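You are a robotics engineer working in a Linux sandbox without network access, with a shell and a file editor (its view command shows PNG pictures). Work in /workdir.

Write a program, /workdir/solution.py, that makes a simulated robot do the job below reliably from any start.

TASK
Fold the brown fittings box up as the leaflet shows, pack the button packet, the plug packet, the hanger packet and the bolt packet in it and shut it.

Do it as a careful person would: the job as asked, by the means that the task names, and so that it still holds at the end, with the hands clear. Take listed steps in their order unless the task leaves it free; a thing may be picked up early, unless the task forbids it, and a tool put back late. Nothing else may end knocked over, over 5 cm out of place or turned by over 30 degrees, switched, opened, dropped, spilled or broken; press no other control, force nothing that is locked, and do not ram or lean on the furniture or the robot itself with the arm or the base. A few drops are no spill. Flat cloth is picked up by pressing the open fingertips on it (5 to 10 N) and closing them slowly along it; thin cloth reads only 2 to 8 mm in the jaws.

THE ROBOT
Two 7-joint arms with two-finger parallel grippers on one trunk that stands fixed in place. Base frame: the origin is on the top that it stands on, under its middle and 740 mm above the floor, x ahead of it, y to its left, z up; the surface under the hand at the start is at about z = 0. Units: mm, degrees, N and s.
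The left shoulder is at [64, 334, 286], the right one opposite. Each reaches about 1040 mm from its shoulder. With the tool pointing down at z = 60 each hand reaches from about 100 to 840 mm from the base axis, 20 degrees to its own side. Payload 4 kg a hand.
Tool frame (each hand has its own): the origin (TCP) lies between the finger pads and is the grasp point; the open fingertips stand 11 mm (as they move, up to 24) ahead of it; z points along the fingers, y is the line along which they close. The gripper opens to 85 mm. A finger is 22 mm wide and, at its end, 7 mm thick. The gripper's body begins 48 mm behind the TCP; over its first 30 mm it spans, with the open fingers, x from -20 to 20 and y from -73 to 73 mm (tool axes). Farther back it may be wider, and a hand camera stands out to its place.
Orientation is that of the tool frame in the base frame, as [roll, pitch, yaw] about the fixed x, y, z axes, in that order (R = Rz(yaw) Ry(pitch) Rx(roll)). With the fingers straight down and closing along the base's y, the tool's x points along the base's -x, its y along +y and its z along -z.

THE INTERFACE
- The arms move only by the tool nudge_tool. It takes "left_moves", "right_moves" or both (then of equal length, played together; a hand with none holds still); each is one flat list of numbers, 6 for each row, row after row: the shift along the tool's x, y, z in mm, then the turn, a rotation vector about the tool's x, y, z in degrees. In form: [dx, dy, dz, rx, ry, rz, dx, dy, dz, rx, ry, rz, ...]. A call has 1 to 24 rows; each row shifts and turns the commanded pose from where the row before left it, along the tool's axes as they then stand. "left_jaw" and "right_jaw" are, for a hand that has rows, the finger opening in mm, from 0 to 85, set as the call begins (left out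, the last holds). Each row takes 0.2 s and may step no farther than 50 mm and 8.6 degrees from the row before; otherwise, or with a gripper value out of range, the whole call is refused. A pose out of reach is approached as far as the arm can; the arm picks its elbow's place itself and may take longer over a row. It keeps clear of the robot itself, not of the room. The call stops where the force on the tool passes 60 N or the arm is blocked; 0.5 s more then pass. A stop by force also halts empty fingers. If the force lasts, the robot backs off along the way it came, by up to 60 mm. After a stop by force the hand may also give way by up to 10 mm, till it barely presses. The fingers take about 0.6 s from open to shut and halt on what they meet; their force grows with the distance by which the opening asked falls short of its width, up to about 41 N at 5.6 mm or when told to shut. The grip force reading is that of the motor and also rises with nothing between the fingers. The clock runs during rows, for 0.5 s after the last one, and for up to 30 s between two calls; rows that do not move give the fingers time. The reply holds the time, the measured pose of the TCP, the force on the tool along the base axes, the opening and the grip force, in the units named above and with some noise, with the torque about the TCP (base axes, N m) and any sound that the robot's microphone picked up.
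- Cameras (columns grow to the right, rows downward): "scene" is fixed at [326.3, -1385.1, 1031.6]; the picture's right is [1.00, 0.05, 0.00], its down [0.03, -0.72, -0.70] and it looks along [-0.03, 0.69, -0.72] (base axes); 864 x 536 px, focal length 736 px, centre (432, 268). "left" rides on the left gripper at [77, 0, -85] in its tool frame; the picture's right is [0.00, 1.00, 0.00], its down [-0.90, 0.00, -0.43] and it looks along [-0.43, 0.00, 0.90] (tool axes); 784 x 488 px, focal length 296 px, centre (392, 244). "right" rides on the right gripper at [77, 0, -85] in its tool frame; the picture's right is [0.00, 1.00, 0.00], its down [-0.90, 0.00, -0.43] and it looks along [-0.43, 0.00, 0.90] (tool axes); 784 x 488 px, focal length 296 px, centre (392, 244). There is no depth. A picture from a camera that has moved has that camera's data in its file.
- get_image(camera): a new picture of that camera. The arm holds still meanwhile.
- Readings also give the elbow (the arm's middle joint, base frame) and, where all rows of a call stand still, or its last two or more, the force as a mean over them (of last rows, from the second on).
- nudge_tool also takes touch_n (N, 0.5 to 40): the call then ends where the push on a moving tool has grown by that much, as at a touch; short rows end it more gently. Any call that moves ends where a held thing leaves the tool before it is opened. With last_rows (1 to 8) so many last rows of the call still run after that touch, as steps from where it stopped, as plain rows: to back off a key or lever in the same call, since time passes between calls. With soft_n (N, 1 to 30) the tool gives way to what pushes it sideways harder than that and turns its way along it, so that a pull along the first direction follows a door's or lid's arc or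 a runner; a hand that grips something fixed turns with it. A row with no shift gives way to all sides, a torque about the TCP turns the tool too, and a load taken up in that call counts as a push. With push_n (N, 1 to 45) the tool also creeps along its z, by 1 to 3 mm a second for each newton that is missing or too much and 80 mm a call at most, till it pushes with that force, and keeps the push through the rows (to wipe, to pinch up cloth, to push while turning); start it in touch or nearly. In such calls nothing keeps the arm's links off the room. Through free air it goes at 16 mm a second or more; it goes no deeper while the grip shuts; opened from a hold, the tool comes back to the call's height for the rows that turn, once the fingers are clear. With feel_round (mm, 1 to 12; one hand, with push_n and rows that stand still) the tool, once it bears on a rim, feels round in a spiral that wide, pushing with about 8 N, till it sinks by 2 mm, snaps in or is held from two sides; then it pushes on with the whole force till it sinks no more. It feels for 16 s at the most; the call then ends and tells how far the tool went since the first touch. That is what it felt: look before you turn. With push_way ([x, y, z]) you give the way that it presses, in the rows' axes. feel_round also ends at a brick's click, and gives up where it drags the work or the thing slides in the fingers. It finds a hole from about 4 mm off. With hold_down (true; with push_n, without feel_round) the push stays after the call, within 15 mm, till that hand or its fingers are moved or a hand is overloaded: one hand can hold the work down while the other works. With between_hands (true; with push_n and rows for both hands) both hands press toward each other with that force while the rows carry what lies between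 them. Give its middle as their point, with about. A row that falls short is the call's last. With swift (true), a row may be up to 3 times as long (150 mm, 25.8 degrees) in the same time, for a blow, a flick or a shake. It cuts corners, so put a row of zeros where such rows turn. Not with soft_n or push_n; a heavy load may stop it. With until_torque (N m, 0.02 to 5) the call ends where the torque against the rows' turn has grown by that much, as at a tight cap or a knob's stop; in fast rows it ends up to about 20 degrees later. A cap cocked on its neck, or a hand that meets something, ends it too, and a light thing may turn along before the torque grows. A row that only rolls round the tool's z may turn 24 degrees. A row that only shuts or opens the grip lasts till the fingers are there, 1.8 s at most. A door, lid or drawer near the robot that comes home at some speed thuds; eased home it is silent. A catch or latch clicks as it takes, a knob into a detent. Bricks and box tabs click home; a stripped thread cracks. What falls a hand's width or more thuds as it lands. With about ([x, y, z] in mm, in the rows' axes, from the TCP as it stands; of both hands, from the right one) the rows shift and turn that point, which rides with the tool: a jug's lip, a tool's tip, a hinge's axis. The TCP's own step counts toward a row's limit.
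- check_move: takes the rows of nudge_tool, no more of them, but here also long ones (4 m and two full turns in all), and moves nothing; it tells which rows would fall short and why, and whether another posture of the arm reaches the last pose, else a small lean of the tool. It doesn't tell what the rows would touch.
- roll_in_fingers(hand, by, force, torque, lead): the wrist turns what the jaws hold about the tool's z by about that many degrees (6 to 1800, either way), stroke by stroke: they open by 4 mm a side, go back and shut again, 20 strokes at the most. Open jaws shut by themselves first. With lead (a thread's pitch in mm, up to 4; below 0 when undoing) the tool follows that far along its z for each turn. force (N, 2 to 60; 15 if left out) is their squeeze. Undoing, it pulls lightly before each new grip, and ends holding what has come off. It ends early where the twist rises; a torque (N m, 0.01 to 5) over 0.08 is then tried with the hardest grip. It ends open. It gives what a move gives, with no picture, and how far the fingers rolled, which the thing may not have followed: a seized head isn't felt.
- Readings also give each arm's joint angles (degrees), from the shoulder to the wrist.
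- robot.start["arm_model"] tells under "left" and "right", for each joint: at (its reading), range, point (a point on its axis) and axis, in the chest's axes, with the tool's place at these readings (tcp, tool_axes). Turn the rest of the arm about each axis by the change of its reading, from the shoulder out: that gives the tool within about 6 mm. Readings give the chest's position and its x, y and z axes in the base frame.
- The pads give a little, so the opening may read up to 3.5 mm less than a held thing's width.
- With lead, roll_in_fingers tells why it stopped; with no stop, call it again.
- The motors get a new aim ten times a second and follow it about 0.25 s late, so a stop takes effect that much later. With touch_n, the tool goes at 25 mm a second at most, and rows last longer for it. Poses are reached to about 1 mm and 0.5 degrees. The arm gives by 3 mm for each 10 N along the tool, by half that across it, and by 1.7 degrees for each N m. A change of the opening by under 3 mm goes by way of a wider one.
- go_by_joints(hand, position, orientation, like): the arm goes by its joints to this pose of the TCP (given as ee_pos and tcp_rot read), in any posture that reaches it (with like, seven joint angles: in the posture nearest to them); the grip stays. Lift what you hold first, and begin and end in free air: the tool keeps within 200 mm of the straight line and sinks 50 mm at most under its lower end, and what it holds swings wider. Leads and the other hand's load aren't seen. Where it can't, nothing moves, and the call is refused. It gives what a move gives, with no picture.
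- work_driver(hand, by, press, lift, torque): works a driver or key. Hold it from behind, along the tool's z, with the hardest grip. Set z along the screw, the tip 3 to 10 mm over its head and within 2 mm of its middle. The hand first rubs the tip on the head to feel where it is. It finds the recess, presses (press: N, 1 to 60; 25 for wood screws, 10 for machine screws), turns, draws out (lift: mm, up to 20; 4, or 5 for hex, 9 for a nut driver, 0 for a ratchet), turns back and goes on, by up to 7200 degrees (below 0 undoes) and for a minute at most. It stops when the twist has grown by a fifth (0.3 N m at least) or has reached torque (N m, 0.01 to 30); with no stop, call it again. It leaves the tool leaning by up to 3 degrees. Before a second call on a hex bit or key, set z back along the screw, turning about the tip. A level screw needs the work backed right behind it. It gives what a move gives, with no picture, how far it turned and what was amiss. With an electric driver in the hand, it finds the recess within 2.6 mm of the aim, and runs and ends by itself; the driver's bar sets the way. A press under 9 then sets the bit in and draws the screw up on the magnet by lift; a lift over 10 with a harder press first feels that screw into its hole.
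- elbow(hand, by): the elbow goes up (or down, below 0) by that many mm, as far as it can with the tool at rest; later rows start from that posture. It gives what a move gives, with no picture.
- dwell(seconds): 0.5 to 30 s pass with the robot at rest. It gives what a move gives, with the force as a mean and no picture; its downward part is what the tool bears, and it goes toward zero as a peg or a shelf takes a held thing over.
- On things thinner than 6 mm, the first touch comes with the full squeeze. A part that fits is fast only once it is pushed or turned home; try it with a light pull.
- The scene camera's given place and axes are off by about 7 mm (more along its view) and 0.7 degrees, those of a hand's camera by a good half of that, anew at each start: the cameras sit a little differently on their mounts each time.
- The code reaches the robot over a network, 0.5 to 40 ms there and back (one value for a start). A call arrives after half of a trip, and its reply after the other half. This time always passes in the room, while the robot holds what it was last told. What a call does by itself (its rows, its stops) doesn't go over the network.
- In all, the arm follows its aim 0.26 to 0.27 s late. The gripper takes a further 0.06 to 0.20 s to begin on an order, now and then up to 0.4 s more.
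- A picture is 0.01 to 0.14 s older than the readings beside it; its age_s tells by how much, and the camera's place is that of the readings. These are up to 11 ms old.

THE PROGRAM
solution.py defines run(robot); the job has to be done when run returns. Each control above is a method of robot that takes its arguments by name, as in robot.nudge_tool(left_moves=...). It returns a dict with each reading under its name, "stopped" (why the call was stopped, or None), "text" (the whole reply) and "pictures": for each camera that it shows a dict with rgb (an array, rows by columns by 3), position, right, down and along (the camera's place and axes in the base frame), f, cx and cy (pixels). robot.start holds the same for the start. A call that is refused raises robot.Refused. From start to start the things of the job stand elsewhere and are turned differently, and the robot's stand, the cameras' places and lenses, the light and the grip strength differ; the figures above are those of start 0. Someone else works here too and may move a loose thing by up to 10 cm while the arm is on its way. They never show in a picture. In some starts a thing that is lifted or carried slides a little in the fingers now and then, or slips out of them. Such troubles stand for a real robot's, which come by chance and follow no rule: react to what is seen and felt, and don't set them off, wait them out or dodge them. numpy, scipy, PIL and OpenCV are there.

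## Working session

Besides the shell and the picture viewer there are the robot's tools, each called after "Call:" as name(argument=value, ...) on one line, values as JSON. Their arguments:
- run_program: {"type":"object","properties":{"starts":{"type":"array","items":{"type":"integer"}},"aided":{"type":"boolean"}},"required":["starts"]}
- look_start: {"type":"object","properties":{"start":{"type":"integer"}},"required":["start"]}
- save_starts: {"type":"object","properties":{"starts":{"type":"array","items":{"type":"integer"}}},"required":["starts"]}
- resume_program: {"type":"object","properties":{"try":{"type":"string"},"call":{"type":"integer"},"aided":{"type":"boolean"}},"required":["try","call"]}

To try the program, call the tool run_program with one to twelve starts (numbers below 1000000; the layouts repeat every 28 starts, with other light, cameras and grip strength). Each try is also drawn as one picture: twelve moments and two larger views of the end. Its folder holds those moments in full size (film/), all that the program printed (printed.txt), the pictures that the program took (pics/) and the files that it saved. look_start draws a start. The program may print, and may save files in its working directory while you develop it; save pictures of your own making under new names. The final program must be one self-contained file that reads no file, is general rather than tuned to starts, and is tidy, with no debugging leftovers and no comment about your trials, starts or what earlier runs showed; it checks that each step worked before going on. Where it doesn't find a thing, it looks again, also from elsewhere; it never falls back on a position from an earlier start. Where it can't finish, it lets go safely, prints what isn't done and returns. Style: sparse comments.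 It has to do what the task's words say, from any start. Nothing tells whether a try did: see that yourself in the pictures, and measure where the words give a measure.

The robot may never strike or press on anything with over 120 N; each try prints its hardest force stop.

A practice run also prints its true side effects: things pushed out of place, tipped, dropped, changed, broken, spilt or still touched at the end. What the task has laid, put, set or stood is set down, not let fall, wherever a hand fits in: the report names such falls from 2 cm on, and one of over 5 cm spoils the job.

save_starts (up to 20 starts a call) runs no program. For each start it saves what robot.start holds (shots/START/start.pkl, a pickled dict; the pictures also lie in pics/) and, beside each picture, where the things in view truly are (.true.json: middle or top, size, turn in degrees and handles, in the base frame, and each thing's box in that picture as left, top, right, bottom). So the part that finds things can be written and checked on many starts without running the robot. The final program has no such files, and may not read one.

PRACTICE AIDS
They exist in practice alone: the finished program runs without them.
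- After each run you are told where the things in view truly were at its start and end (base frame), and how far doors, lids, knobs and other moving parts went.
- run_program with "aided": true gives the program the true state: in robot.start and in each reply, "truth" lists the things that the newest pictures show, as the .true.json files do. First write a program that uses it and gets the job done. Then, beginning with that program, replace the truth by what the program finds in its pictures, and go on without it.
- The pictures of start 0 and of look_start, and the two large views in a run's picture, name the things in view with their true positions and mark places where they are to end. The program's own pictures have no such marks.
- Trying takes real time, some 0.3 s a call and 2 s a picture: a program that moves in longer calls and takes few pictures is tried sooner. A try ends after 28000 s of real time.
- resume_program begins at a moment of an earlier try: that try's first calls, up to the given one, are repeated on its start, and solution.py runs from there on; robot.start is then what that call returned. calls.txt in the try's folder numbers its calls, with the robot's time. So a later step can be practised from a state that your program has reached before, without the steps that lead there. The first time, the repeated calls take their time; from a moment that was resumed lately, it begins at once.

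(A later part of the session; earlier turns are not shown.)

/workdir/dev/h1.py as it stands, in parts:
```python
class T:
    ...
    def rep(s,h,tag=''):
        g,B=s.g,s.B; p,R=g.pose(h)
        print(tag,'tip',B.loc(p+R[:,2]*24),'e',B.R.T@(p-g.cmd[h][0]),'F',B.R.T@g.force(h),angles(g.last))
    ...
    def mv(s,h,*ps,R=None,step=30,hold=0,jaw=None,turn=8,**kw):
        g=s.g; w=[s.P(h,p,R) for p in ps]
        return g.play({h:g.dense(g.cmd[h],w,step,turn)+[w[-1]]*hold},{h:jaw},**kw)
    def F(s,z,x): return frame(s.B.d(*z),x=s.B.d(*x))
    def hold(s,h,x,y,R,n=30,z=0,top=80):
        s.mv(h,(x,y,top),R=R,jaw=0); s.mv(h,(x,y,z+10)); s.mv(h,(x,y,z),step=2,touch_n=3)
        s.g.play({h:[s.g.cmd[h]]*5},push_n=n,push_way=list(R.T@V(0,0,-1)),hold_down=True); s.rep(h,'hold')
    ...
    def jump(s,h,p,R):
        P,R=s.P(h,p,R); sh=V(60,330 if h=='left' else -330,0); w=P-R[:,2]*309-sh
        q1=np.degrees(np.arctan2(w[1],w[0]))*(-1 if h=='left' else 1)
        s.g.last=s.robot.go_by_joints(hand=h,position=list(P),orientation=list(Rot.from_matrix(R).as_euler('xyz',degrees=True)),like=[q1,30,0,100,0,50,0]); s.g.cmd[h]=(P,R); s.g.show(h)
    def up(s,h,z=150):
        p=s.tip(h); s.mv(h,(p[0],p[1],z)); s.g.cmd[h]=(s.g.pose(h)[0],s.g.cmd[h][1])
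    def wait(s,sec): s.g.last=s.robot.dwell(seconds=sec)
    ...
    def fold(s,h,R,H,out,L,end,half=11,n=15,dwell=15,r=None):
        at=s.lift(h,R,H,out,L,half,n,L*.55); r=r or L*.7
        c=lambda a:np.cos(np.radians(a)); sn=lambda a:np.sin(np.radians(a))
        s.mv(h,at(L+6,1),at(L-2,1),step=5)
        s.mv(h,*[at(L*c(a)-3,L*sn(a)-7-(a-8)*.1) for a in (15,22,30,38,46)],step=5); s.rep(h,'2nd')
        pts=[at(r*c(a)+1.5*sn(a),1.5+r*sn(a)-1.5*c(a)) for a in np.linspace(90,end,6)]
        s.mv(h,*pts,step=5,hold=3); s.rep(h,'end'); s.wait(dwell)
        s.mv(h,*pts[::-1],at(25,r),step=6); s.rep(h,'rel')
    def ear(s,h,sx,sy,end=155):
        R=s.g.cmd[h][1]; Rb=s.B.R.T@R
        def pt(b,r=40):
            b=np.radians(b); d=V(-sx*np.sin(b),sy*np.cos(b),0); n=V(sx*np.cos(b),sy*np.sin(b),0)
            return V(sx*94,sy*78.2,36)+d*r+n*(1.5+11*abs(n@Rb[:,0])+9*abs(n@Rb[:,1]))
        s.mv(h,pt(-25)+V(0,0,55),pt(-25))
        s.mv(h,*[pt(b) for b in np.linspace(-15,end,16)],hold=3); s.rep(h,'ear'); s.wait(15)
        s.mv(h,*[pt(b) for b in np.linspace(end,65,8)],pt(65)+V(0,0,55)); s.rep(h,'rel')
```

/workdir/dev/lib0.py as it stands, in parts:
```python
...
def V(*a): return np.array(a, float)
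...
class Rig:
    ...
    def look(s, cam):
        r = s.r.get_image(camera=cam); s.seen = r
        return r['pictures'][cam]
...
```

```bash
cd /workdir
python3 - <<'E'
s=open('dev/h1.py').read()
a=s.index("    def ear(")
s=s[:a]+'''    def ear(s,h,sx,sy,end=150,lean=22,dirn=35,flip=1):
        d=V(sx*np.cos(np.radians(dirn)),sy*np.sin(np.radians(dirn)),0)
        R=s.F(-d*np.tan(np.radians(lean))+V(0,0,-1),d*flip); Rb=s.B.R.T@R
        def pt(b):
            r=np.interp(b,[0,90],[47,38]); z=np.interp(b,[20,60,110],[12,20,36])
            b=np.radians(b); d=V(-sx*np.sin(b),sy*np.cos(b),0); n=V(sx*np.cos(b),sy*np.sin(b),0)
            return V(sx*(86.5+z*.2),sy*78.2,z)+d*r+n*(1.5+11*abs(n@Rb[:,0])+7*abs(n@Rb[:,1]))
        s.jump(h,pt(-22)+V(0,0,120),R)
        s.mv(h,pt(-22)-Rb[:,2]*70,pt(-22))
        for a,b in ((-15,25),(35,55),(65,85)):
            s.mv(h,*[pt(b) for b in range(a,b+1,10)]); s.rep(h,b)
        s.mv(h,*[pt(b) for b in np.linspace(95,end,6)],hold=3); s.rep(h,'ear'); s.wait(15)
        s.mv(h,*[pt(b) for b in np.linspace(end,110,4)],pt(90)+V(0,0,14),pt(70)+V(0,0,26),pt(70)+V(0,0,70)); s.rep(h,'rel'); s.up(h,130)
'''
open('dev/h1.py','w').write(s)
E
cat > dev/t1.py <<'E'
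def run(robot):
    t=T(robot); g=t.g; B=t.B
    h='left'
    t.up(h,130); t.ear(h,-1,-1,lean=15,dirn=10); t.ear(h,-1,1)
    t.mv(h,(-200,-50,150),R=t.F((0,0,-1),(-1,0,0))); t.up('right')
    t.jump('right',(140,-20,200),t.F((0,0,-1),(-1,0,0)))
    R=t.F((.35,.15,-1),(-1,0,0)); t.jump(h,(-30,-10,150),R); t.hold(h,-30,-10,R)
    h='right'; R=t.F((0,0,-1),(-1,0,0))
    t.fold(h,R,(86.5,-20,0),(1,0,0),53.3,136)
    t.up(h,130); t.ear(h,1,-1,flip=-1); t.ear(h,1,1,lean=15,dirn=-10,flip=-1)
    t.up(h,150); g.look('scene'); g.look(h)
E
cat dev/lib0.py dev/h1.py dev/t1.py > solution.py
```

```text
(no output)
```

Call:
resume_program(try="011_start27", call=52, aided=true)

```text
start 27: the program crashed; ended at 210 s after 42 calls; force stops 0; side effects: fittings box is still touched; picture: runs/013_start27/film.png
truly, at the start (base frame, mm): brown fittings box middle [234.0, 205.0, 2.0], turned -170.0 degrees; button packet middle [348.0, 463.0, 10.0], turned 152.0 degrees; brown fittings box inside top [235.0, 203.0, 3.0], turned -170.0 degrees; plug packet middle [191.0, 644.0, 9.0], turned -29.0 degrees; hanger packet middle [385.0, 687.0, 9.0], turned -126.0 degrees; bolt packet middle [236.0, 515.0, 9.0], turned -16.0 degrees; brown fittings box left lid wing middle [372.0, 11.0, 2.0], turned to 0.0 degrees (shut 90.0, open 0.0); brown fittings box left back ear middle [364.0, 118.0, 2.0], turned to 0.0 degrees (shut 90.0, open 0.0); brown fittings box lid middle [270.0, -3.0, 2.0], turned to 0.0 degrees (shut 90.0, open 0.0); brown fittings box back wall middle [253.0, 98.0, 2.0], turned to -0.0 degrees (shut 90.0, open 0.0); brown fittings box left side middle [346.0, 224.0, 2.0], turned to -0.0 degrees (shut 90.0, open 0.0); brown fittings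 box lid flap middle [287.0, -100.0, 2.0], turned to 0.0 degrees (shut 90.0, open 0.0); brown fittings box right lid wing middle [170.0, -24.0, 2.0], turned to 0.0 degrees (shut 90.0, open 0.0); brown fittings box right back ear middle [141.0, 80.0, 2.0], turned to 0.0 degrees (shut 90.0, open 0.0); brown fittings box left front ear middle [328.0, 330.0, 2.0], turned to -0.0 degrees (shut 90.0, open 0.0); brown fittings box right side middle [123.0, 186.0, 2.0], turned to -0.0 degrees (shut 90.0, open 0.0)
truly, at the end (base frame, mm): brown fittings box middle [277.0, 83.0, 2.0], turned -170.0 degrees; button packet middle [348.0, 463.0, 10.0], turned 152.0 degrees; brown fittings box inside top [278.0, 81.0, 3.0], turned -170.0 degrees; plug packet middle [191.0, 644.0, 9.0], turned -29.0 degrees; hanger packet middle [385.0, 687.0, 9.0], turned -126.0 degrees; bolt packet middle [236.0, 515.0, 9.0], turned -16.0 degrees; brown fittings box left side middle [372.0, 99.0, 26.0], turned to 69.0 degrees (shut 90.0, open 0.0); brown fittings box left front ear middle [331.0, 173.0, 37.0], turned to 87.0 degrees (shut 90.0, open 0.0); brown fittings box left back ear middle [359.0, 16.0, 37.0], turned to 87.4 degrees (shut 90.0, open 0.0); brown fittings box front wall middle [258.0, 189.0, 2.0], turned to 0.0 degrees (shut 90.0, open 0.0); brown fittings box back wall middle [296.0, -24.0, 2.0], turned to 0.1 degrees (shut 90.0, open 0.0); brown fittings box wall top middle [253.0, 219.0, 2.0], turned to -0.0 degrees (shut 90.0, open 0.0); brown fittings box right side middle [166.0, 63.0, 7.0], turned to 11.1 degrees (shut 90.0, open 0.0); brown fittings box inner wall middle [248.0, 248.0, 2.0], turned to -0.0 degrees (shut 90.0, open 0.0); brown fittings box right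 front ear middle [148.0, 169.0, 7.0], turned to -0.0 degrees (shut 90.0, open 0.0); brown fittings box right back ear middle [185.0, -43.0, 7.0], turned to 0.2 degrees (shut 90.0, open 0.0)
truly, parts that move: brown fittings box left lid wing turns from 90 (shut) to 0 (open) degrees: 0 at the start, 0 to 0.1 on the way, 0 at the end; brown fittings box left back ear turns from 90 (shut) to 0 (open) degrees: 0 at the start, -0.1 to 147.3 on the way, 87.4 at the end; brown fittings box lid turns from 90 (shut) to 0 (open) degrees: 0 at the start, -0.1 to 0 on the way, -0.1 at the end; brown fittings box back wall turns from 90 (shut) to 0 (open) degrees: -0 at the start, -0 to 0.2 on the way, 0.1 at the end; brown fittings box left side turns from 90 (shut) to 0 (open) degrees: -0 at the start, -0 to 132.9 on the way, 69 at the end; brown fittings box lid flap turns from 90 (shut) to 0 (open) degrees: 0 at the start, 0 to 0 on the way, 0 at the end; brown fittings box right lid wing turns from 90 (shut) to 0 (open) degrees: 0 at the start, 0 to 0.1 on the way, 0.1 at the end; brown fittings box right back ear turns from 90 (shut) to 0 (open) degrees: 0 at the start, 0 to 0.2 on the way, 0.2 at the end
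Traceback (most recent call last):
  File "solution.py", line 143, in run
    t.up(h,130); t.ear(h,1,-1,flip=-1); t.ear(h,1,1,lean=15,dirn=-10,flip=-1)
                 ~~~~~^^^^^^^^^^^^^^^^
  File "solution.py", line 128, in ear
    s.jump(h,pt(-22)+V(0,0,120),R)
    ~~~~~~^^^^^^^^^^^^^^^^^^^^^^^^
  File "solution.py", line 99, in jump
    s.g.last=s.robot.go_by_joints(hand=h,position=list(P),orientation=list(Rot.from_matrix(R).as_euler('xyz',degrees=True)),like=[q1,30,0,100,0,50,0]); s.g.cmd[h]=(P,R); s.g.show(h)
             ~~~~~~~~~~~~~~~~~~~~^^^^^^^^^^^^^^^^^^^^^^^^^^^^^^^^^^^^^^^^^^^^^^^^^^^^^^^^^^^^^^^^^^^^^^^^^^^^^^^^^^^^^^^^^^^^^^^^^^^^^^^^^^^^^^^^^^^^^
Refused: it found no way there; nothing moved
```

```bash
cd /workdir; ./last 170
```

```text
013_start27
 left t 92.1 p [375.2 220.4 155.1] err [ 0.2 -0.6 -0.1] rerr [-0.3 -0.1 -0. ] F [-0.3  0.  -0.2] w 0.2 q [ 24.   24.2  17.  110.1 -16.1  61.1 -18.2]
25 tip [ -83.2 -123.7   13.7] e [-0.6  0.5  0.7] F [-0.8 -1.   0.7] lfe=23 ls=79 box [272.0, 83.0, 1.0] -170.0 0
55 tip [ -64.1 -112.9   19.8] e [0.2 0.5 0.8] F [-1.1 -0.7 -0.5] lfe=56 ls=79 box [272.0, 83.0, 2.0] -170.0 0
85 tip [-54.6 -92.4  28.2] e [0.1 0.1 0.2] F [ 0.3 -0.9 -1.3] lfe=91 ls=77 box [272.0, 83.0, 2.0] -170.0 0
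ear tip [-61.7 -52.2  36.4] e [0.8 0.1 0.4] F [ 0.2 -0.5 -0.2] lfe=146 ls=71 box [272.0, 83.0, 1.0] -170.0 0
rel tip [ -58.  -105.1   93.3] e [-0.1 -1.2  0.1] F [-0.5  0.4  0.4] lfe=87 ls=71 box [272.0, 83.0, 2.0] -170.0 0
 left t 121.5 p [417.1 -14.7 154.3] err [-0.4  0.2  0. ] rerr [ 0.1 -0.  -0.1] F [-0.2  0.  -0.6] w 0.2 q [ 38.1  49.2  -4.8  63.5  -2.6  88.5 -16.5]
25 tip [-82.3 123.7  13.9] e [-0.4 -0.1  1. ] F [-1.4 -0.1 -1.2] lbe=25 lfe=87 ls=76 box [272.0, 83.0, 2.0] -170.0 0
55 tip [-63.1 113.3  19.8] e [1.  0.3 0.8] F [-0.3  1.9 -0.5] lbe=54 lfe=87 ls=77 box [272.0, 83.0, 2.0] -170.0 0
85 tip [-55.2  94.9  28.5] e [-0.2  0.   0.6] F [-0.4  0.9 -0.8] lbe=84 lfe=87 ls=74 box [272.0, 83.0, 2.0] -170.0 0
ear tip [-64.   51.3  35.8] e [ 0.2  0.1 -0.1] F [ 0.2 -0.1  0.8] lbe=147 lfe=87 ls=69 box [272.0, 83.0, 1.0] -170.0 0
rel tip [-55.9 104.3  93.7] e [ 2.4 -0.7  0.5] F [-0.6 -0.3 -0.3] lbe=88 lfe=87 ls=69 box [272.0, 84.0, 2.0] -170.0 0
 right t 161.6 p [130.9  78.  224. ] err [0.2 0.1 0. ] rerr [0.1 0.  0.1] F [-0.6  0.9  0. ] w 0.0 q [112.1  22.5  44.6 100.6 -17.5  64.  -51.6]
 left t 163.2 p [306.7 103.  172.8] err [-0.2  0.1  0.4] rerr [ 0.1 -0.3  0.3] F [-0.2  0.4 -0.6] w 0.2 q [ 25.8  20.7  -0.4 113.  -20.7  58.7 -22.5]
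hold tip [-30.2 -10.8   5.9] e [0. 0. 0.] F [ 3.3 -3.5 31.3] lbe=88 lfe=87 ls=69 box [272.0, 83.0, 2.0] -170.0 0
 right t 169.7 p [113.   74.9 153.9] err [-0.2  0.2 -0.1] rerr [0.1 0.  0.1] F [-0.1  0.  -0.6] w 0.0 q [111.1  27.5  40.4 108.2 -22.3  52.4 -49.7]
edge tip [150.  -20.5   0.1] e [0. 0. 0.] F [0.5 0.8 0.2] lbe=88 lfe=87 ls=69 box [272.0, 83.0, 2.0] -170.0 0
press tip [145.7 -20.2   0.1] e [0. 0. 0.] F [11.7 -0.1  2.1] lbe=88 lfe=87 ls=69 box [277.0, 83.0, 2.0] -170.0 0
lifted tip [136.1 -19.6  29.5] e [0. 0. 0.] F [11.5  1.3  3.4] lbe=88 lfe=87 ls=69 rs=34 box [278.0, 83.0, 1.0] -170.0 0
rel tip [151.9 -20.3  11.2] e [0. 0. 0.] F [-0.6 -0.2 -1.1] lbe=88 lfe=87 ls=69 rs=11 box [278.0, 83.0, 2.0] -170.0 0
2nd tip [131.7 -20.6  28.1] e [ 0.2 -0.6  0.6] F [ 0.3 -0.9 -1.1] lbe=88 lfe=87 ls=69 rs=11 box [277.0, 83.0, 2.0] -170.0 0
end tip [ 71.7 -20.2  29.3] e [-0.  -0.2  0.8] F [-0.1  0.3 -0.3] lbe=88 lfe=87 ls=69 rs=11 box [277.0, 83.0, 2.0] -170.0 0
rel tip [122.6 -19.8  37.4] e [0.1 0.2 0.1] F [ 0.2 -0.4 -0.4] lbe=87 lfe=87 ls=69 rs=11 box [277.0, 83.0, 2.0] -170.0 0
```

```bash
cd /workdir && ls -la . dev && cat dev/lib0.py && cat dev/h1.py && cat dev/t1.py && cat dev/off.py && cat last film
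```

```text
.:
total 56
drwxr-xr-x  7 agent agent 4096 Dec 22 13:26 .
drwxr-xr-x 22 root  root  4096 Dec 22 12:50 ..
drwxr-xr-x  2 agent agent 4096 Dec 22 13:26 dev
-rwxr-xr-x  1 agent agent  627 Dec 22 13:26 film
-rwxr-xr-x  1 agent agent  140 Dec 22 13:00 last
drwxr-xr-x  2 agent agent 4096 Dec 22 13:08 pics
drwxr-xr-x 14 agent agent 4096 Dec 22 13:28 runs
drwxr-xr-x 30 agent agent 4096 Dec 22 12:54 shots
-rw-r--r--  1 agent agent 8535 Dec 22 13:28 solution.py
drwxr-xr-x  3 agent agent 4096 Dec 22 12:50 start0
-rw-r--r--  1 agent agent  485 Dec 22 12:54 summ.py

dev:
total 32
drwxr-xr-x 2 agent agent 4096 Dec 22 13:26 .
drwxr-xr-x 7 agent agent 4096 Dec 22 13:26 ..
-rw-r--r-- 1 agent agent 3660 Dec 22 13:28 h1.py
-rw-r--r-- 1 agent agent 4341 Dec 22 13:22 lib0.py
-rw-r--r-- 1 agent agent 1016 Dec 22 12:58 off.py
-rw-r--r-- 1 agent agent  534 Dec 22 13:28 t1.py
-rw-r--r-- 1 agent agent  460 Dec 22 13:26 t2.py
import numpy as np, cv2, pickle, json
from scipy.spatial.transform import Rotation as Rot, Slerp
np.set_printoptions(precision=1, suppress=True, linewidth=200)
def V(*a): return np.array(a, float)
def unit(v):
    v = np.asarray(v, float); return v / np.linalg.norm(v)
def rot(axis, deg): return Rot.from_rotvec(unit(axis) * np.radians(deg)).as_matrix()
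def frame(z, y=None, x=None):
    z = unit(z)
    if y is None: y = np.cross(z, x)
    y = unit(np.asarray(y, float) - z * np.dot(y, z))
    return np.column_stack([np.cross(y, z), y, z])
class Rig:
    def __init__(s, robot):
        s.r = robot; s.last = robot.start; s.cmd = {}
        for h in ('left', 'right'): s.cmd[h] = s.pose(h)
    def pose(s, h):
        return V(*s.last[h + '_ee_pos']), Rot.from_euler('xyz', s.last[h + '_tcp_rot'], degrees=True).as_matrix()
    def force(s, h): return V(*s.last[h + '_contact_force'])
    def dense(s, start, way, step, turn):
        out = []; p0, R0 = start
        for p, R in way:
            rv = Rot.from_matrix(R0.T @ R).as_rotvec()
            n = max(1, int(np.ceil(max(np.linalg.norm(p - p0) / step, np.degrees(np.linalg.norm(rv)) / turn))))
            out += [(p0 + (p - p0) * k / n, R0 @ Rot.from_rotvec(rv * k / n).as_matrix()) for k in range(1, n + 1)]
            p0, R0 = p, R
        return out
    def rows(s, start, poses):
        out = []; p0, R0 = start; done=[start]
        for p, R in poses:
            d = np.round(R0.T @ (p - p0),1); r = np.round(Rot.from_matrix(R0.T @ R).as_rotvec(degrees=True),1)
            out += list(d) + list(r); p0, R0 = p0+R0@d, R0@Rot.from_rotvec(r,degrees=True).as_matrix(); done.append((p0,R0))
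        return [float(v) for v in out], done
    def play(s, paths, jaws={}, **kw):
        n = max(len(v) for v in paths.values())
        paths = {h: v + [v[-1]] * (n - len(v)) for h, v in paths.items()}
        for i in range(0, n, 24):
            a = dict(kw); done={}
            for h, v in paths.items():
                a[h + '_moves'], done[h] = s.rows(s.cmd[h], v[i:i + 24])
                if i == 0 and jaws.get(h) is not None: a[h + '_jaw'] = float(jaws[h])
            s.last = s.r.nudge_tool(**a)
            for k,v in s.last.items():
                if not any(w in k for w in ('left_','right_','chest','truth','pictures','text','stopped','time','joints allow')): print('  NOTE',k,':',v)
            for h in paths: s.cmd[h] = done[h][-1]
            if s.last['stopped'] or 'push_n' in kw or 'soft_n' in kw:
                for h in paths: s.cmd[h] = (s.pose(h)[0], s.cmd[h][1])
            if s.last['stopped']:
                print('STOP', s.last['stopped']); return s.last['stopped']
    def go(s, h, p, R=None, jaw=None, step=40, turn=8, **kw):
        R = s.cmd[h][1] if R is None else R
        return s.play({h: s.dense(s.cmd[h], [(V(*p), R)], step, turn)}, {h: jaw}, **kw)
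    def look(s, cam):
        r = s.r.get_image(camera=cam); s.seen = r
        return r['pictures'][cam]
    def show(s, h, tag=''):
        p, R = s.pose(h)
        print(tag, h, 't', s.last['time'], 'p', p, 'err', p - s.cmd[h][0], 'rerr', Rot.from_matrix(R @ s.cmd[h][1].T).as_rotvec(degrees=True), 'F', s.force(h), 'w', s.last[h + '_gripper_width'], 'q', V(*s.last[h + '_joint angles']))
def things(r): return {t['name'].replace('brown fittings box','').strip() or 'box': t for t in (r['truth']['things'] if isinstance(r['truth'],dict) else r['truth'])}
def angles(r):
    T = things(r)
    b = T.get('box')
    return ' '.join(f"{''.join(w[0] for w in n.split())}={t['now']:.0f}" for n, t in sorted(T.items()) if 'now' in t and abs(t['now'])>0.4) + (f" box {b['centre']} {b['yaw']} {b['tilt']}" if b else '')
class Box:
    def __init__(s, c, yaw): s.c = V(c[0], c[1], 0); s.R = rot([0,0,1], yaw)
    def p(s, *a): return s.c + s.R @ V(*a)
    def d(s, *a): return s.R @ V(*a)
    def loc(s, p): return s.R.T @ (p - s.c)
_log = open('log.txt','w')
import builtins
def print(*a): builtins.print(*a, file=_log, flush=True)
def truebox(r):
    T = things(r); b = T['box']; yaw = b['yaw']
    ys = []
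    for n, sg in (('front wall', 180), ('back wall', 0), ('left side', 90), ('right side', -90)):
        if n in T: ys.append((np.degrees(np.arctan2(T[n]['axis'][1], T[n]['axis'][0])) - sg - yaw + 180) % 360 - 180)
    return Box(b['centre'], yaw + (np.mean(ys) / 2 if ys else 0))
class T:
    def __init__(s,robot):
        s.g=Rig(robot); s.g.look('scene'); s.B=truebox(s.g.seen); s.robot=robot
    def rep(s,h,tag=''):
        g,B=s.g,s.B; p,R=g.pose(h)
        print(tag,'tip',B.loc(p+R[:,2]*24),'e',B.R.T@(p-g.cmd[h][0]),'F',B.R.T@g.force(h),angles(g.last))
    def P(s,h,p,R=None):
        R=s.g.cmd[h][1] if R is None else R
        return (s.B.p(*p)-R[:,2]*24,R)
    def mv(s,h,*ps,R=None,step=30,hold=0,jaw=None,turn=8,**kw):
        g=s.g; w=[s.P(h,p,R) for p in ps]
        return g.play({h:g.dense(g.cmd[h],w,step,turn)+[w[-1]]*hold},{h:jaw},**kw)
    def F(s,z,x): return frame(s.B.d(*z),x=s.B.d(*x))
    def hold(s,h,x,y,R,n=30,z=0,top=80):
        s.mv(h,(x,y,top),R=R,jaw=0); s.mv(h,(x,y,z+10)); s.mv(h,(x,y,z),step=2,touch_n=3)
        s.g.play({h:[s.g.cmd[h]]*5},push_n=n,push_way=list(R.T@V(0,0,-1)),hold_down=True); s.rep(h,'hold')
    def tip(s,h):
        p,R=s.g.pose(h); return s.B.loc(p+R[:,2]*24)
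    def jump(s,h,p,R):
        P,R=s.P(h,p,R); sh=V(60,330 if h=='left' else -330,0); w=P-R[:,2]*309-sh
        q1=np.degrees(np.arctan2(w[1],w[0]))*(-1 if h=='left' else 1)
        s.g.last=s.robot.go_by_joints(hand=h,position=list(P),orientation=list(Rot.from_matrix(R).as_euler('xyz',degrees=True)),like=[q1,30,0,100,0,50,0]); s.g.cmd[h]=(P,R); s.g.show(h)
    def up(s,h,z=150):
        p=s.tip(h); s.mv(h,(p[0],p[1],z)); s.g.cmd[h]=(s.g.pose(h)[0],s.g.cmd[h][1])
    def wait(s,sec): s.g.last=s.robot.dwell(seconds=sec)
    def lift(s,h,R,H,out,L,half,n,rise):
        H=V(*H); out=V(*out); at=lambda d,z:H+out*(d+half)+V(0,0,z)
        s.jump(h,at(L+7,130),R); s.mv(h,at(L+7,8),jaw=0); s.mv(h,at(L+7,-5),step=2,touch_n=2); z0=s.tip(h)[2]
        s.mv(h,at(L-6,z0),step=1.5,touch_n=6); s.rep(h,'edge'); L1=(s.tip(h)-H)@out-half
        way=list(R.T@s.B.d(*-out))
        s.mv(h,at(L1-n/5,z0),hold=4,push_n=n,push_way=way); s.rep(h,'press')
        p0=s.B.loc(s.g.cmd[h][0]+R[:,2]*24)
        s.mv(h,*[p0+V(0,0,z)-out*(L-np.sqrt(L*L-z*z)) for z in np.linspace(0,rise,12)[1:]],push_n=n,push_way=way); s.rep(h,'lifted')
        s.mv(h,at(L+7,rise*.6),at(L+9,rise*.4),step=5); s.g.cmd[h]=(s.g.pose(h)[0],s.g.cmd[h][1]); s.rep(h,'rel')
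        return at
    def fold(s,h,R,H,out,L,end,half=11,n=15,dwell=15,r=None):
        at=s.lift(h,R,H,out,L,half,n,L*.55); r=r or L*.7
        c=lambda a:np.cos(np.radians(a)); sn=lambda a:np.sin(np.radians(a))
        s.mv(h,at(L+6,1),at(L-2,1),step=5)
        s.mv(h,*[at(L*c(a)-3,L*sn(a)-7-(a-8)*.1) for a in (15,22,30,38,46)],step=5); s.rep(h,'2nd')
        pts=[at(r*c(a)+1.5*sn(a),1.5+r*sn(a)-1.5*c(a)) for a in np.linspace(90,end,6)]
        s.mv(h,*pts,step=5,hold=3); s.rep(h,'end'); s.wait(dwell)
        s.mv(h,*pts[::-1],at(25,r),step=6); s.rep(h,'rel')
    def ear(s,h,sx,sy,end=150,lean=22,dirn=35,flip=1):
        d=V(sx*np.cos(np.radians(dirn)),sy*np.sin(np.radians(dirn)),0)
        R=s.F(-d*np.tan(np.radians(lean))+V(0,0,-1),d*flip); Rb=s.B.R.T@R
        def pt(b):
            r=np.interp(b,[0,90],[47,38]); z=np.interp(b,[20,60,110],[12,20,36])
            b=np.radians(b); d=V(-sx*np.sin(b),sy*np.cos(b),0); n=V(sx*np.cos(b),sy*np.sin(b),0)
            return V(sx*(86.5+z*.2),sy*78.2,z)+d*r+n*(1.5+11*abs(n@Rb[:,0])+7*abs(n@Rb[:,1]))
        s.jump(h,pt(-22)+V(0,0,120),R)
        s.mv(h,pt(-22)-Rb[:,2]*70,pt(-22))
        for a,b in ((-15,25),(35,55),(65,85)):
            s.mv(h,*[pt(b) for b in range(a,b+1,10)]); s.rep(h,b)
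        s.mv(h,*[pt(b) for b in np.linspace(95,end,6)],hold=3); s.rep(h,'ear'); s.wait(15)
        s.mv(h,*[pt(b) for b in np.linspace(end,110,4)],pt(90)+V(0,0,14),pt(70)+V(0,0,26),pt(70)+V(0,0,70)); s.rep(h,'rel'); s.up(h,130)
def run(robot):
    t=T(robot); g=t.g; B=t.B
    h='left'
    t.up(h,130); t.ear(h,-1,-1,lean=15,dirn=10); t.ear(h,-1,1)
    t.mv(h,(-200,-50,150),R=t.F((0,0,-1),(-1,0,0))); t.up('right')
    t.jump('right',(140,-20,200),t.F((0,0,-1),(-1,0,0)))
    R=t.F((.35,.15,-1),(-1,0,0)); t.jump(h,(-30,-10,150),R); t.hold(h,-30,-10,R)
    h='right'; R=t.F((0,0,-1),(-1,0,0))
    t.fold(h,R,(86.5,-20,0),(1,0,0),53.3,136)
    t.up(h,130); t.ear(h,1,-1,flip=-1); t.ear(h,1,1,lean=15,dirn=-10,flip=-1)
    t.up(h,150); g.look('scene'); g.look(h)
import numpy as np, cv2, pickle, json, glob
np.set_printoptions(precision=1,suppress=True,linewidth=200)
def load(s):
    d=pickle.load(open(f'/workdir/shots/{s}/start.pkl','rb')); T={}
    for f in glob.glob(f'/workdir/shots/{s}/pics/*.true.json'):
        for t in json.load(open(f))['things']: T[t['name'].replace('brown fittings box','').strip() or 'box']=t
    return d,T
def loadpic(path):
    p=json.load(open(path[:-4]+'.json')); p={k:np.array(v) if isinstance(v,list) else v for k,v in p.items()}
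    p['rgb']=cv2.imread(path)[:,:,::-1].copy(); return p
def proj(p,X):
    D=np.asarray(X,float)-p['position']; z=D@p['along']
    return np.stack([p['cx']+p['f']*(D@p['right'])/z,p['cy']+p['f']*(D@p['down'])/z],-1),z
def ortho(p,o,ex,ey,w,h):
    u,v=np.meshgrid(np.arange(w),np.arange(h))
    X=np.asarray(o,float)+u[...,None]*np.asarray(ex,float)+v[...,None]*np.asarray(ey,float)
    q,z=proj(p,X); q[z<=0]=-10; q=(q-0.5).astype(np.float32)
    return cv2.remap(p['rgb'],q[...,0],q[...,1],cv2.INTER_CUBIC)
#!/bin/bash
cd /workdir/runs; d=$(ls -dt * | head -1); echo $d; cut -c1-${1:-200} $d/log.txt | grep -v '^STOP stopped in row.*as was asked'
#!/usr/bin/env python3
# film RUN x0 y0 x1 y1 idx...  -> pics/v.png
import sys,glob
from PIL import Image, ImageDraw
d=sorted(glob.glob('/workdir/runs/'+sys.argv[1]))[-1]; box=tuple(map(int,sys.argv[2:6])); fs=sorted(glob.glob(d+'/film/*.png'))
idx=list(map(int,sys.argv[6:])); w=box[2]-box[0]; h=box[3]-box[1]; n=min(3,len(idx)); k=min(2.0,1400/n/w); w=int(w*k); h=int(h*k)
W=Image.new('RGB',(w*n,h*((len(idx)+n-1)//n)))
for j,i in enumerate(idx):
    im=Image.open(fs[i]).crop(box).resize((w,h),Image.LANCZOS); ImageDraw.Draw(im).text((3,3),fs[i].split('/')[-1]); W.paste(im,(w*(j%n),h*(j//n)))
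W.save('/workdir/pics/v.png')
```

```bash
cd /workdir && ls runs* tries* 2>/dev/null | head -50; cat summ.py; python summ.py 2>/dev/null | head -120
```

```text
runs:
003_start0
004_start4
005_start1
005_start27
006_start27
007_start27
008_start27
009_start27
010_start27
011_start27
012_start27
013_start27
import json,pickle,glob
for s in range(28):
    T={}
    for f in glob.glob(f'shots/{s}/pics/*.true.json'):
        for t in json.load(open(f))['things']: T[t['name']]=t
    d=pickle.load(open(f'shots/{s}/start.pkl','rb'))
    print('==',s,'L',d['left_ee_pos'],'R',d['right_ee_pos'],'cam',d['pictures']['scene']['position'], 'chest',d['chest position'])
    for n,t in T.items():
        if 'moves' in t: continue
        print('   ',n,t.get('centre',t.get('top')),t['size'],t['yaw'])
== 0 L [457.1, -48.3, 259.3] R [445.1, -563.2, 332.3] cam [  326.3 -1385.1  1031.6] chest [0.0, -0.0, 285.8]
    brown fittings box [217.0, -437.0, 2.0] [173.0, 163.0, 3.0] 53.0
    button packet [585.0, -492.0, 10.0] [66.0, 40.0, 20.0] 41.0
    brown fittings box inside [215.0, -436.0, 3.0] [146.0, 126.0] 53.0
    plug packet [488.0, -420.0, 9.0] [64.0, 42.0, 18.0] 123.0
    hanger packet [540.0, -742.0, 9.0] [70.0, 40.0, 18.0] 122.0
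    bolt packet [510.0, -569.0, 9.0] [62.0, 36.0, 18.0] 84.0
    box leaflet [493.0, -165.0, 133.0] [420.0, 193.0, 265.0] -45.0
== 1 L [374.5, -36.5, 242.4] R [434.9, -613.9, 290.9] cam [  459.4 -1218.    607.2] chest [-0.1, -0.0, 285.7]
    brown fittings box [261.0, -428.0, 2.0] [173.0, 163.0, 3.0] 51.0
    button packet [563.0, -404.0, 10.0] [66.0, 40.0, 20.0] 124.0
    brown fittings box inside [260.0, -427.0, 3.0] [146.0, 126.0] 51.0
    plug packet [559.0, -575.0, 9.0] [64.0, 42.0, 18.0] -81.0
    hanger packet [557.0, -719.0, 9.0] [70.0, 40.0, 18.0] -14.0
    bolt packet [378.0, -666.0, 9.0] [62.0, 36.0, 18.0] 11.0
    box leaflet [355.0, -84.0, 133.0] [420.0, 193.0, 265.0] -41.0
== 2 L [445.7, 311.5, 265.7] R [372.9, -48.6, 311.6] cam [759.8 863.1 797.6] chest [-0.0, -0.0, 285.8]
    brown fittings box [236.0, -152.0, 2.0] [173.0, 163.0, 3.0] 152.0
    button packet [270.0, 302.0, 10.0] [66.0, 40.0, 20.0] -57.0
    brown fittings box inside [235.0, -154.0, 3.0] [146.0, 126.0] 152.0
    plug packet [281.0, 190.0, 9.0] [64.0, 42.0, 18.0] 1.0
    hanger packet [172.0, 316.0, 9.0] [70.0, 40.0, 18.0] -15.0
    bolt packet [109.0, 144.0, 9.0] [62.0, 36.0, 18.0] 80.0
== 3 L [494.9, 425.2, 278.4] R [376.1, 11.7, 298.7] cam [ 934.1 -727.5 1045.8] chest [0.1, -0.1, 285.9]
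    brown fittings box [154.0, -134.0, 2.0] [173.0, 163.0, 3.0] -175.0
    button packet [244.0, 314.0, 10.0] [66.0, 40.0, 20.0] -127.0
    brown fittings box inside [154.0, -136.0, 3.0] [146.0, 126.0] -175.0
    plug packet [23.0, 110.0, 9.0] [64.0, 42.0, 18.0] 16.0
    hanger packet [185.0, 173.0, 9.0] [70.0, 40.0, 18.0] -147.0
    bolt packet [80.0, 187.0, 9.0] [62.0, 36.0, 18.0] -4.0
== 4 L [417.5, 467.7, 274.4] R [458.3, -38.1, 264.0] cam [ 373.6 -598.6  945.1] chest [0.0, 0.1, 285.9]
    brown fittings box [182.0, -139.0, 2.0] [173.0, 163.0, 3.0] -150.0
    button packet [53.0, 126.0, 10.0] [66.0, 40.0, 20.0] -151.0
    brown fittings box inside [183.0, -140.0, 3.0] [146.0, 126.0] -150.0
    plug packet [149.0, 244.0, 9.0] [64.0, 42.0, 18.0] 112.0
    hanger packet [291.0, 228.0, 9.0] [70.0, 40.0, 18.0] -129.0
    bolt packet [192.0, 109.0, 9.0] [62.0, 36.0, 18.0] 97.0
== 5 L [373.5, -45.3, 326.6] R [426.8, -459.9, 290.3] cam [  471.6 -1130.1   707.5] chest [-0.0, 0.1, 285.7]
    brown fittings box [260.0, -448.0, 2.0] [173.0, 163.0, 3.0] 32.0
    button packet [477.0, -369.0, 10.0] [66.0, 40.0, 20.0] -180.0
    brown fittings box inside [259.0, -446.0, 3.0] [146.0, 126.0] 32.0
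    plug packet [547.0, -682.0, 9.0] [64.0, 42.0, 18.0] 39.0
    hanger packet [539.0, -538.0, 9.0] [70.0, 40.0, 18.0] -112.0
    bolt packet [389.0, -676.0, 9.0] [62.0, 36.0, 18.0] 107.0
    box leaflet [511.0, -147.0, 133.0] [420.0, 193.0, 265.0] -49.0
== 6 L [374.2, -37.5, 259.8] R [454.1, -599.9, 252.0] cam [   72.7 -1673.2  1146.1] chest [-0.1, 0.0, 285.8]
    brown fittings box [241.0, -414.0, 2.0] [173.0, 163.0, 3.0] 30.0
    button packet [479.0, -565.0, 10.0] [66.0, 40.0, 20.0] -176.0
    brown fittings box inside [240.0, -412.0, 3.0] [146.0, 126.0] 30.0
    plug packet [566.0, -431.0, 9.0] [64.0, 42.0, 18.0] -162.0
    hanger packet [441.0, -640.0, 9.0] [70.0, 40.0, 18.0] 129.0
    bolt packet [576.0, -637.0, 9.0] [62.0, 36.0, 18.0] 71.0
    box leaflet [492.0, -94.0, 133.0] [420.0, 193.0, 265.0] -58.0
== 7 L [375.8, -17.3, 237.3] R [424.6, -461.6, 304.1] cam [ 219.6 -978.5  910.4] chest [0.0, 0.1, 285.8]
    brown fittings box [237.0, -405.0, 2.0] [173.0, 163.0, 3.0] 70.0
    button packet [484.0, -587.0, 10.0] [66.0, 40.0, 20.0] -177.0
    brown fittings box inside [236.0, -404.0, 3.0] [146.0, 126.0] 70.0
    plug packet [651.0, -557.0, 9.0] [64.0, 42.0, 18.0] 131.0
    hanger packet [533.0, -411.0, 9.0] [70.0, 40.0, 18.0] -35.0
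    bolt packet [385.0, -651.0, 9.0] [62.0, 36.0, 18.0] 27.0
    box leaflet [574.0, -183.0, 133.0] [420.0, 193.0, 265.0] -57.0
== 8 L [543.1, -14.7, 317.3] R [457.5, -597.2, 238.0] cam [  627.9 -1186.2   643.3] chest [-0.0, -0.0, 285.9]
    brown fittings box [227.0, -448.0, 2.0] [173.0, 163.0, 3.0] 38.0
    button packet [595.0, -680.0, 10.0] [66.0, 40.0, 20.0] 43.0
    brown fittings box inside [226.0, -447.0, 3.0] [146.0, 126.0] 38.0
    plug packet [449.0, -488.0, 9.0] [64.0, 42.0, 18.0] -113.0
    hanger packet [531.0, -553.0, 9.0] [70.0, 40.0, 18.0] -124.0
    bolt packet [419.0, -649.0, 9.0] [62.0, 36.0, 18.0] 162.0
    box leaflet [392.0, -58.0, 133.0] [420.0, 193.0, 265.0] -32.0
== 9 L [524.9, 140.3, 244.3] R [458.6, -292.0, 246.8] cam [-665.6  850.8 1452.6] chest [0.1, 0.1, 285.8]
    brown fittings box [48.0, 144.0, 2.0] [173.0, 163.0, 3.0] -3.0
    button packet [114.0, -142.0, 10.0] [66.0, 40.0, 20.0] 100.0
    brown fittings box inside [48.0, 146.0, 3.0] [146.0, 126.0] -3.0
    plug packet [234.0, -38.0, 9.0] [64.0, 42.0, 18.0] -117.0
    hanger packet [204.0, -164.0, 9.0] [70.0, 40.0, 18.0] -81.0
    bolt packet [21.0, -161.0, 9.0] [62.0, 36.0, 18.0] -28.0
    box leaflet [401.0, 238.0, 133.0] [420.0, 193.0, 265.0] -85.0
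== 10 L [490.5, 390.4, 259.3] R [441.7, -127.8, 272.4] cam [ 635.9 -948.7 1567.9] chest [0.2, -0.2, 286.0]
    brown fittings box [221.0, -134.0, 2.0] [173.0, 163.0, 3.0] -158.0
    brown fittings box inside [221.0, -136.0, 3.0] [146.0, 126.0] -158.0
    plug packet [128.0, 113.0, 9.0] [64.0, 42.0, 18.0] -112.0
    hanger packet [248.0, 146.0, 9.0] [70.0, 40.0, 18.0] 22.0
    bolt packet [14.0, 116.0, 9.0] [62.0, 36.0, 18.0] -116.0
== 11 L [374.5, -38.4, 332.6] R [431.7, -479.8, 313.7] cam [  529.7 -1469.8   785.5] chest [-0.1, -0.1, 285.8]
    brown fittings box [304.0, -366.0, 2.0] [173.0, 163.0, 3.0] 30.0
    button packet [448.0, -570.0, 10.0] [66.0, 40.0, 20.0] 35.0
    brown fittings box inside [303.0, -365.0, 3.0] [146.0, 126.0] 30.0
    plug packet [539.0, -445.0, 9.0] [64.0, 42.0, 18.0] -71.0
    hanger packet [609.0, -669.0, 9.0] [70.0, 40.0, 18.0] -121.0
    bolt packet [489.0, -632.0, 9.0] [62.0, 36.0, 18.0] -109.0
    box leaflet [421.0, -62.0, 133.0] [420.0, 193.0, 265.0] -53.0
== 12 L [451.5, -85.1, 238.7] R [427.1, -619.6, 307.5] cam [-525.6 -275.1 1142.4] chest [0.1, -0.1, 285.8]
    brown fittings box [239.0, -396.0, 2.0] [173.0, 163.0, 3.0] 56.0
    button packet [519.0, -648.0, 10.0] [66.0, 40.0, 20.0] 167.0
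    plug packet [516.0, -516.0, 9.0] [64.0, 42.0, 18.0] 142.0
    hanger packet [645.0, -544.0, 9.0] [70.0, 40.0, 18.0] -87.0
    bolt packet [380.0, -697.0, 9.0] [62.0, 36.0, 18.0] 44.0
    box leaflet [471.0, -169.0, 133.0] [420.0, 193.0, 265.0] -47.0
== 13 L [371.7, -58.4, 272.2] R [478.6, -580.5, 236.7] cam [  194.4 -1402.4   797.4] chest [-0.0, 0.0, 285.8]
    brown fittings box [267.0, -236.0, 2.0] [173.0, 163.0, 3.0] 66.0
    button packet [317.0, -600.0, 10.0] [66.0, 40.0, 20.0] 155.0
    brown fittings box inside [265.0, -236.0, 3.0] [146.0, 126.0] 66.0
    plug packet [266.0, -490.0, 9.0] [64.0, 42.0, 18.0] 18.0
    hanger packet [563.0, -404.0, 9.0] [70.0, 40.0, 18.0] 147.0
    bolt packet [475.0, -500.0, 9.0] [62.0, 36.0, 18.0] -33.0
    box leaflet [497.0, -81.0, 133.0] [420.0, 193.0, 265.0] -46.0
== 14 L [400.7, 225.9, 318.2] R [453.0, -78.7, 316.0] cam [805.8 801.7 806.4] chest [-0.0, 0.0, 285.9]
    brown fittings box [113.0, -177.0, 2.0] [173.0, 163.0, 3.0] -179.0
    button packet [188.0, 271.0, 10.0] [66.0, 40.0, 20.0] 27.0
    brown fittings box inside [113.0, -179.0, 3.0] [146.0, 126.0] -179.0
    plug packet [244.0, 72.0, 9.0] [64.0, 42.0, 18.0] -180.0
    hanger packet [115.0, 110.0, 9.0] [70.0, 40.0, 18.0] 52.0
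    bolt packet [25.0, 240.0, 9.0] [62.0, 36.0, 18.0] 155.0
== 15 L [536.8, 84.8, 305.0] R [529.2, -480.2, 263.3] cam [-582.   763.5 1128.8] chest [0.2, 0.0, 285.7]
    brown fittings box [81.0, 162.0, 2.0] [173.0, 163.0, 3.0] 4.0
    button packet [130.0, -134.0, 10.0] [66.0, 40.0, 20.0] -22.0
    brown fittings box inside [81.0, 163.0, 3.0] [146.0, 126.0] 4.0
    plug packet [142.0, -226.0, 9.0] [64.0, 42.0, 18.0] -152.0
    hanger packet [244.0, -11.0, 9.0] [70.0, 40.0, 18.0] -105.0
    bolt packet [7.0, -166.0, 9.0] [62.0, 36.0, 18.0] -39.0
```

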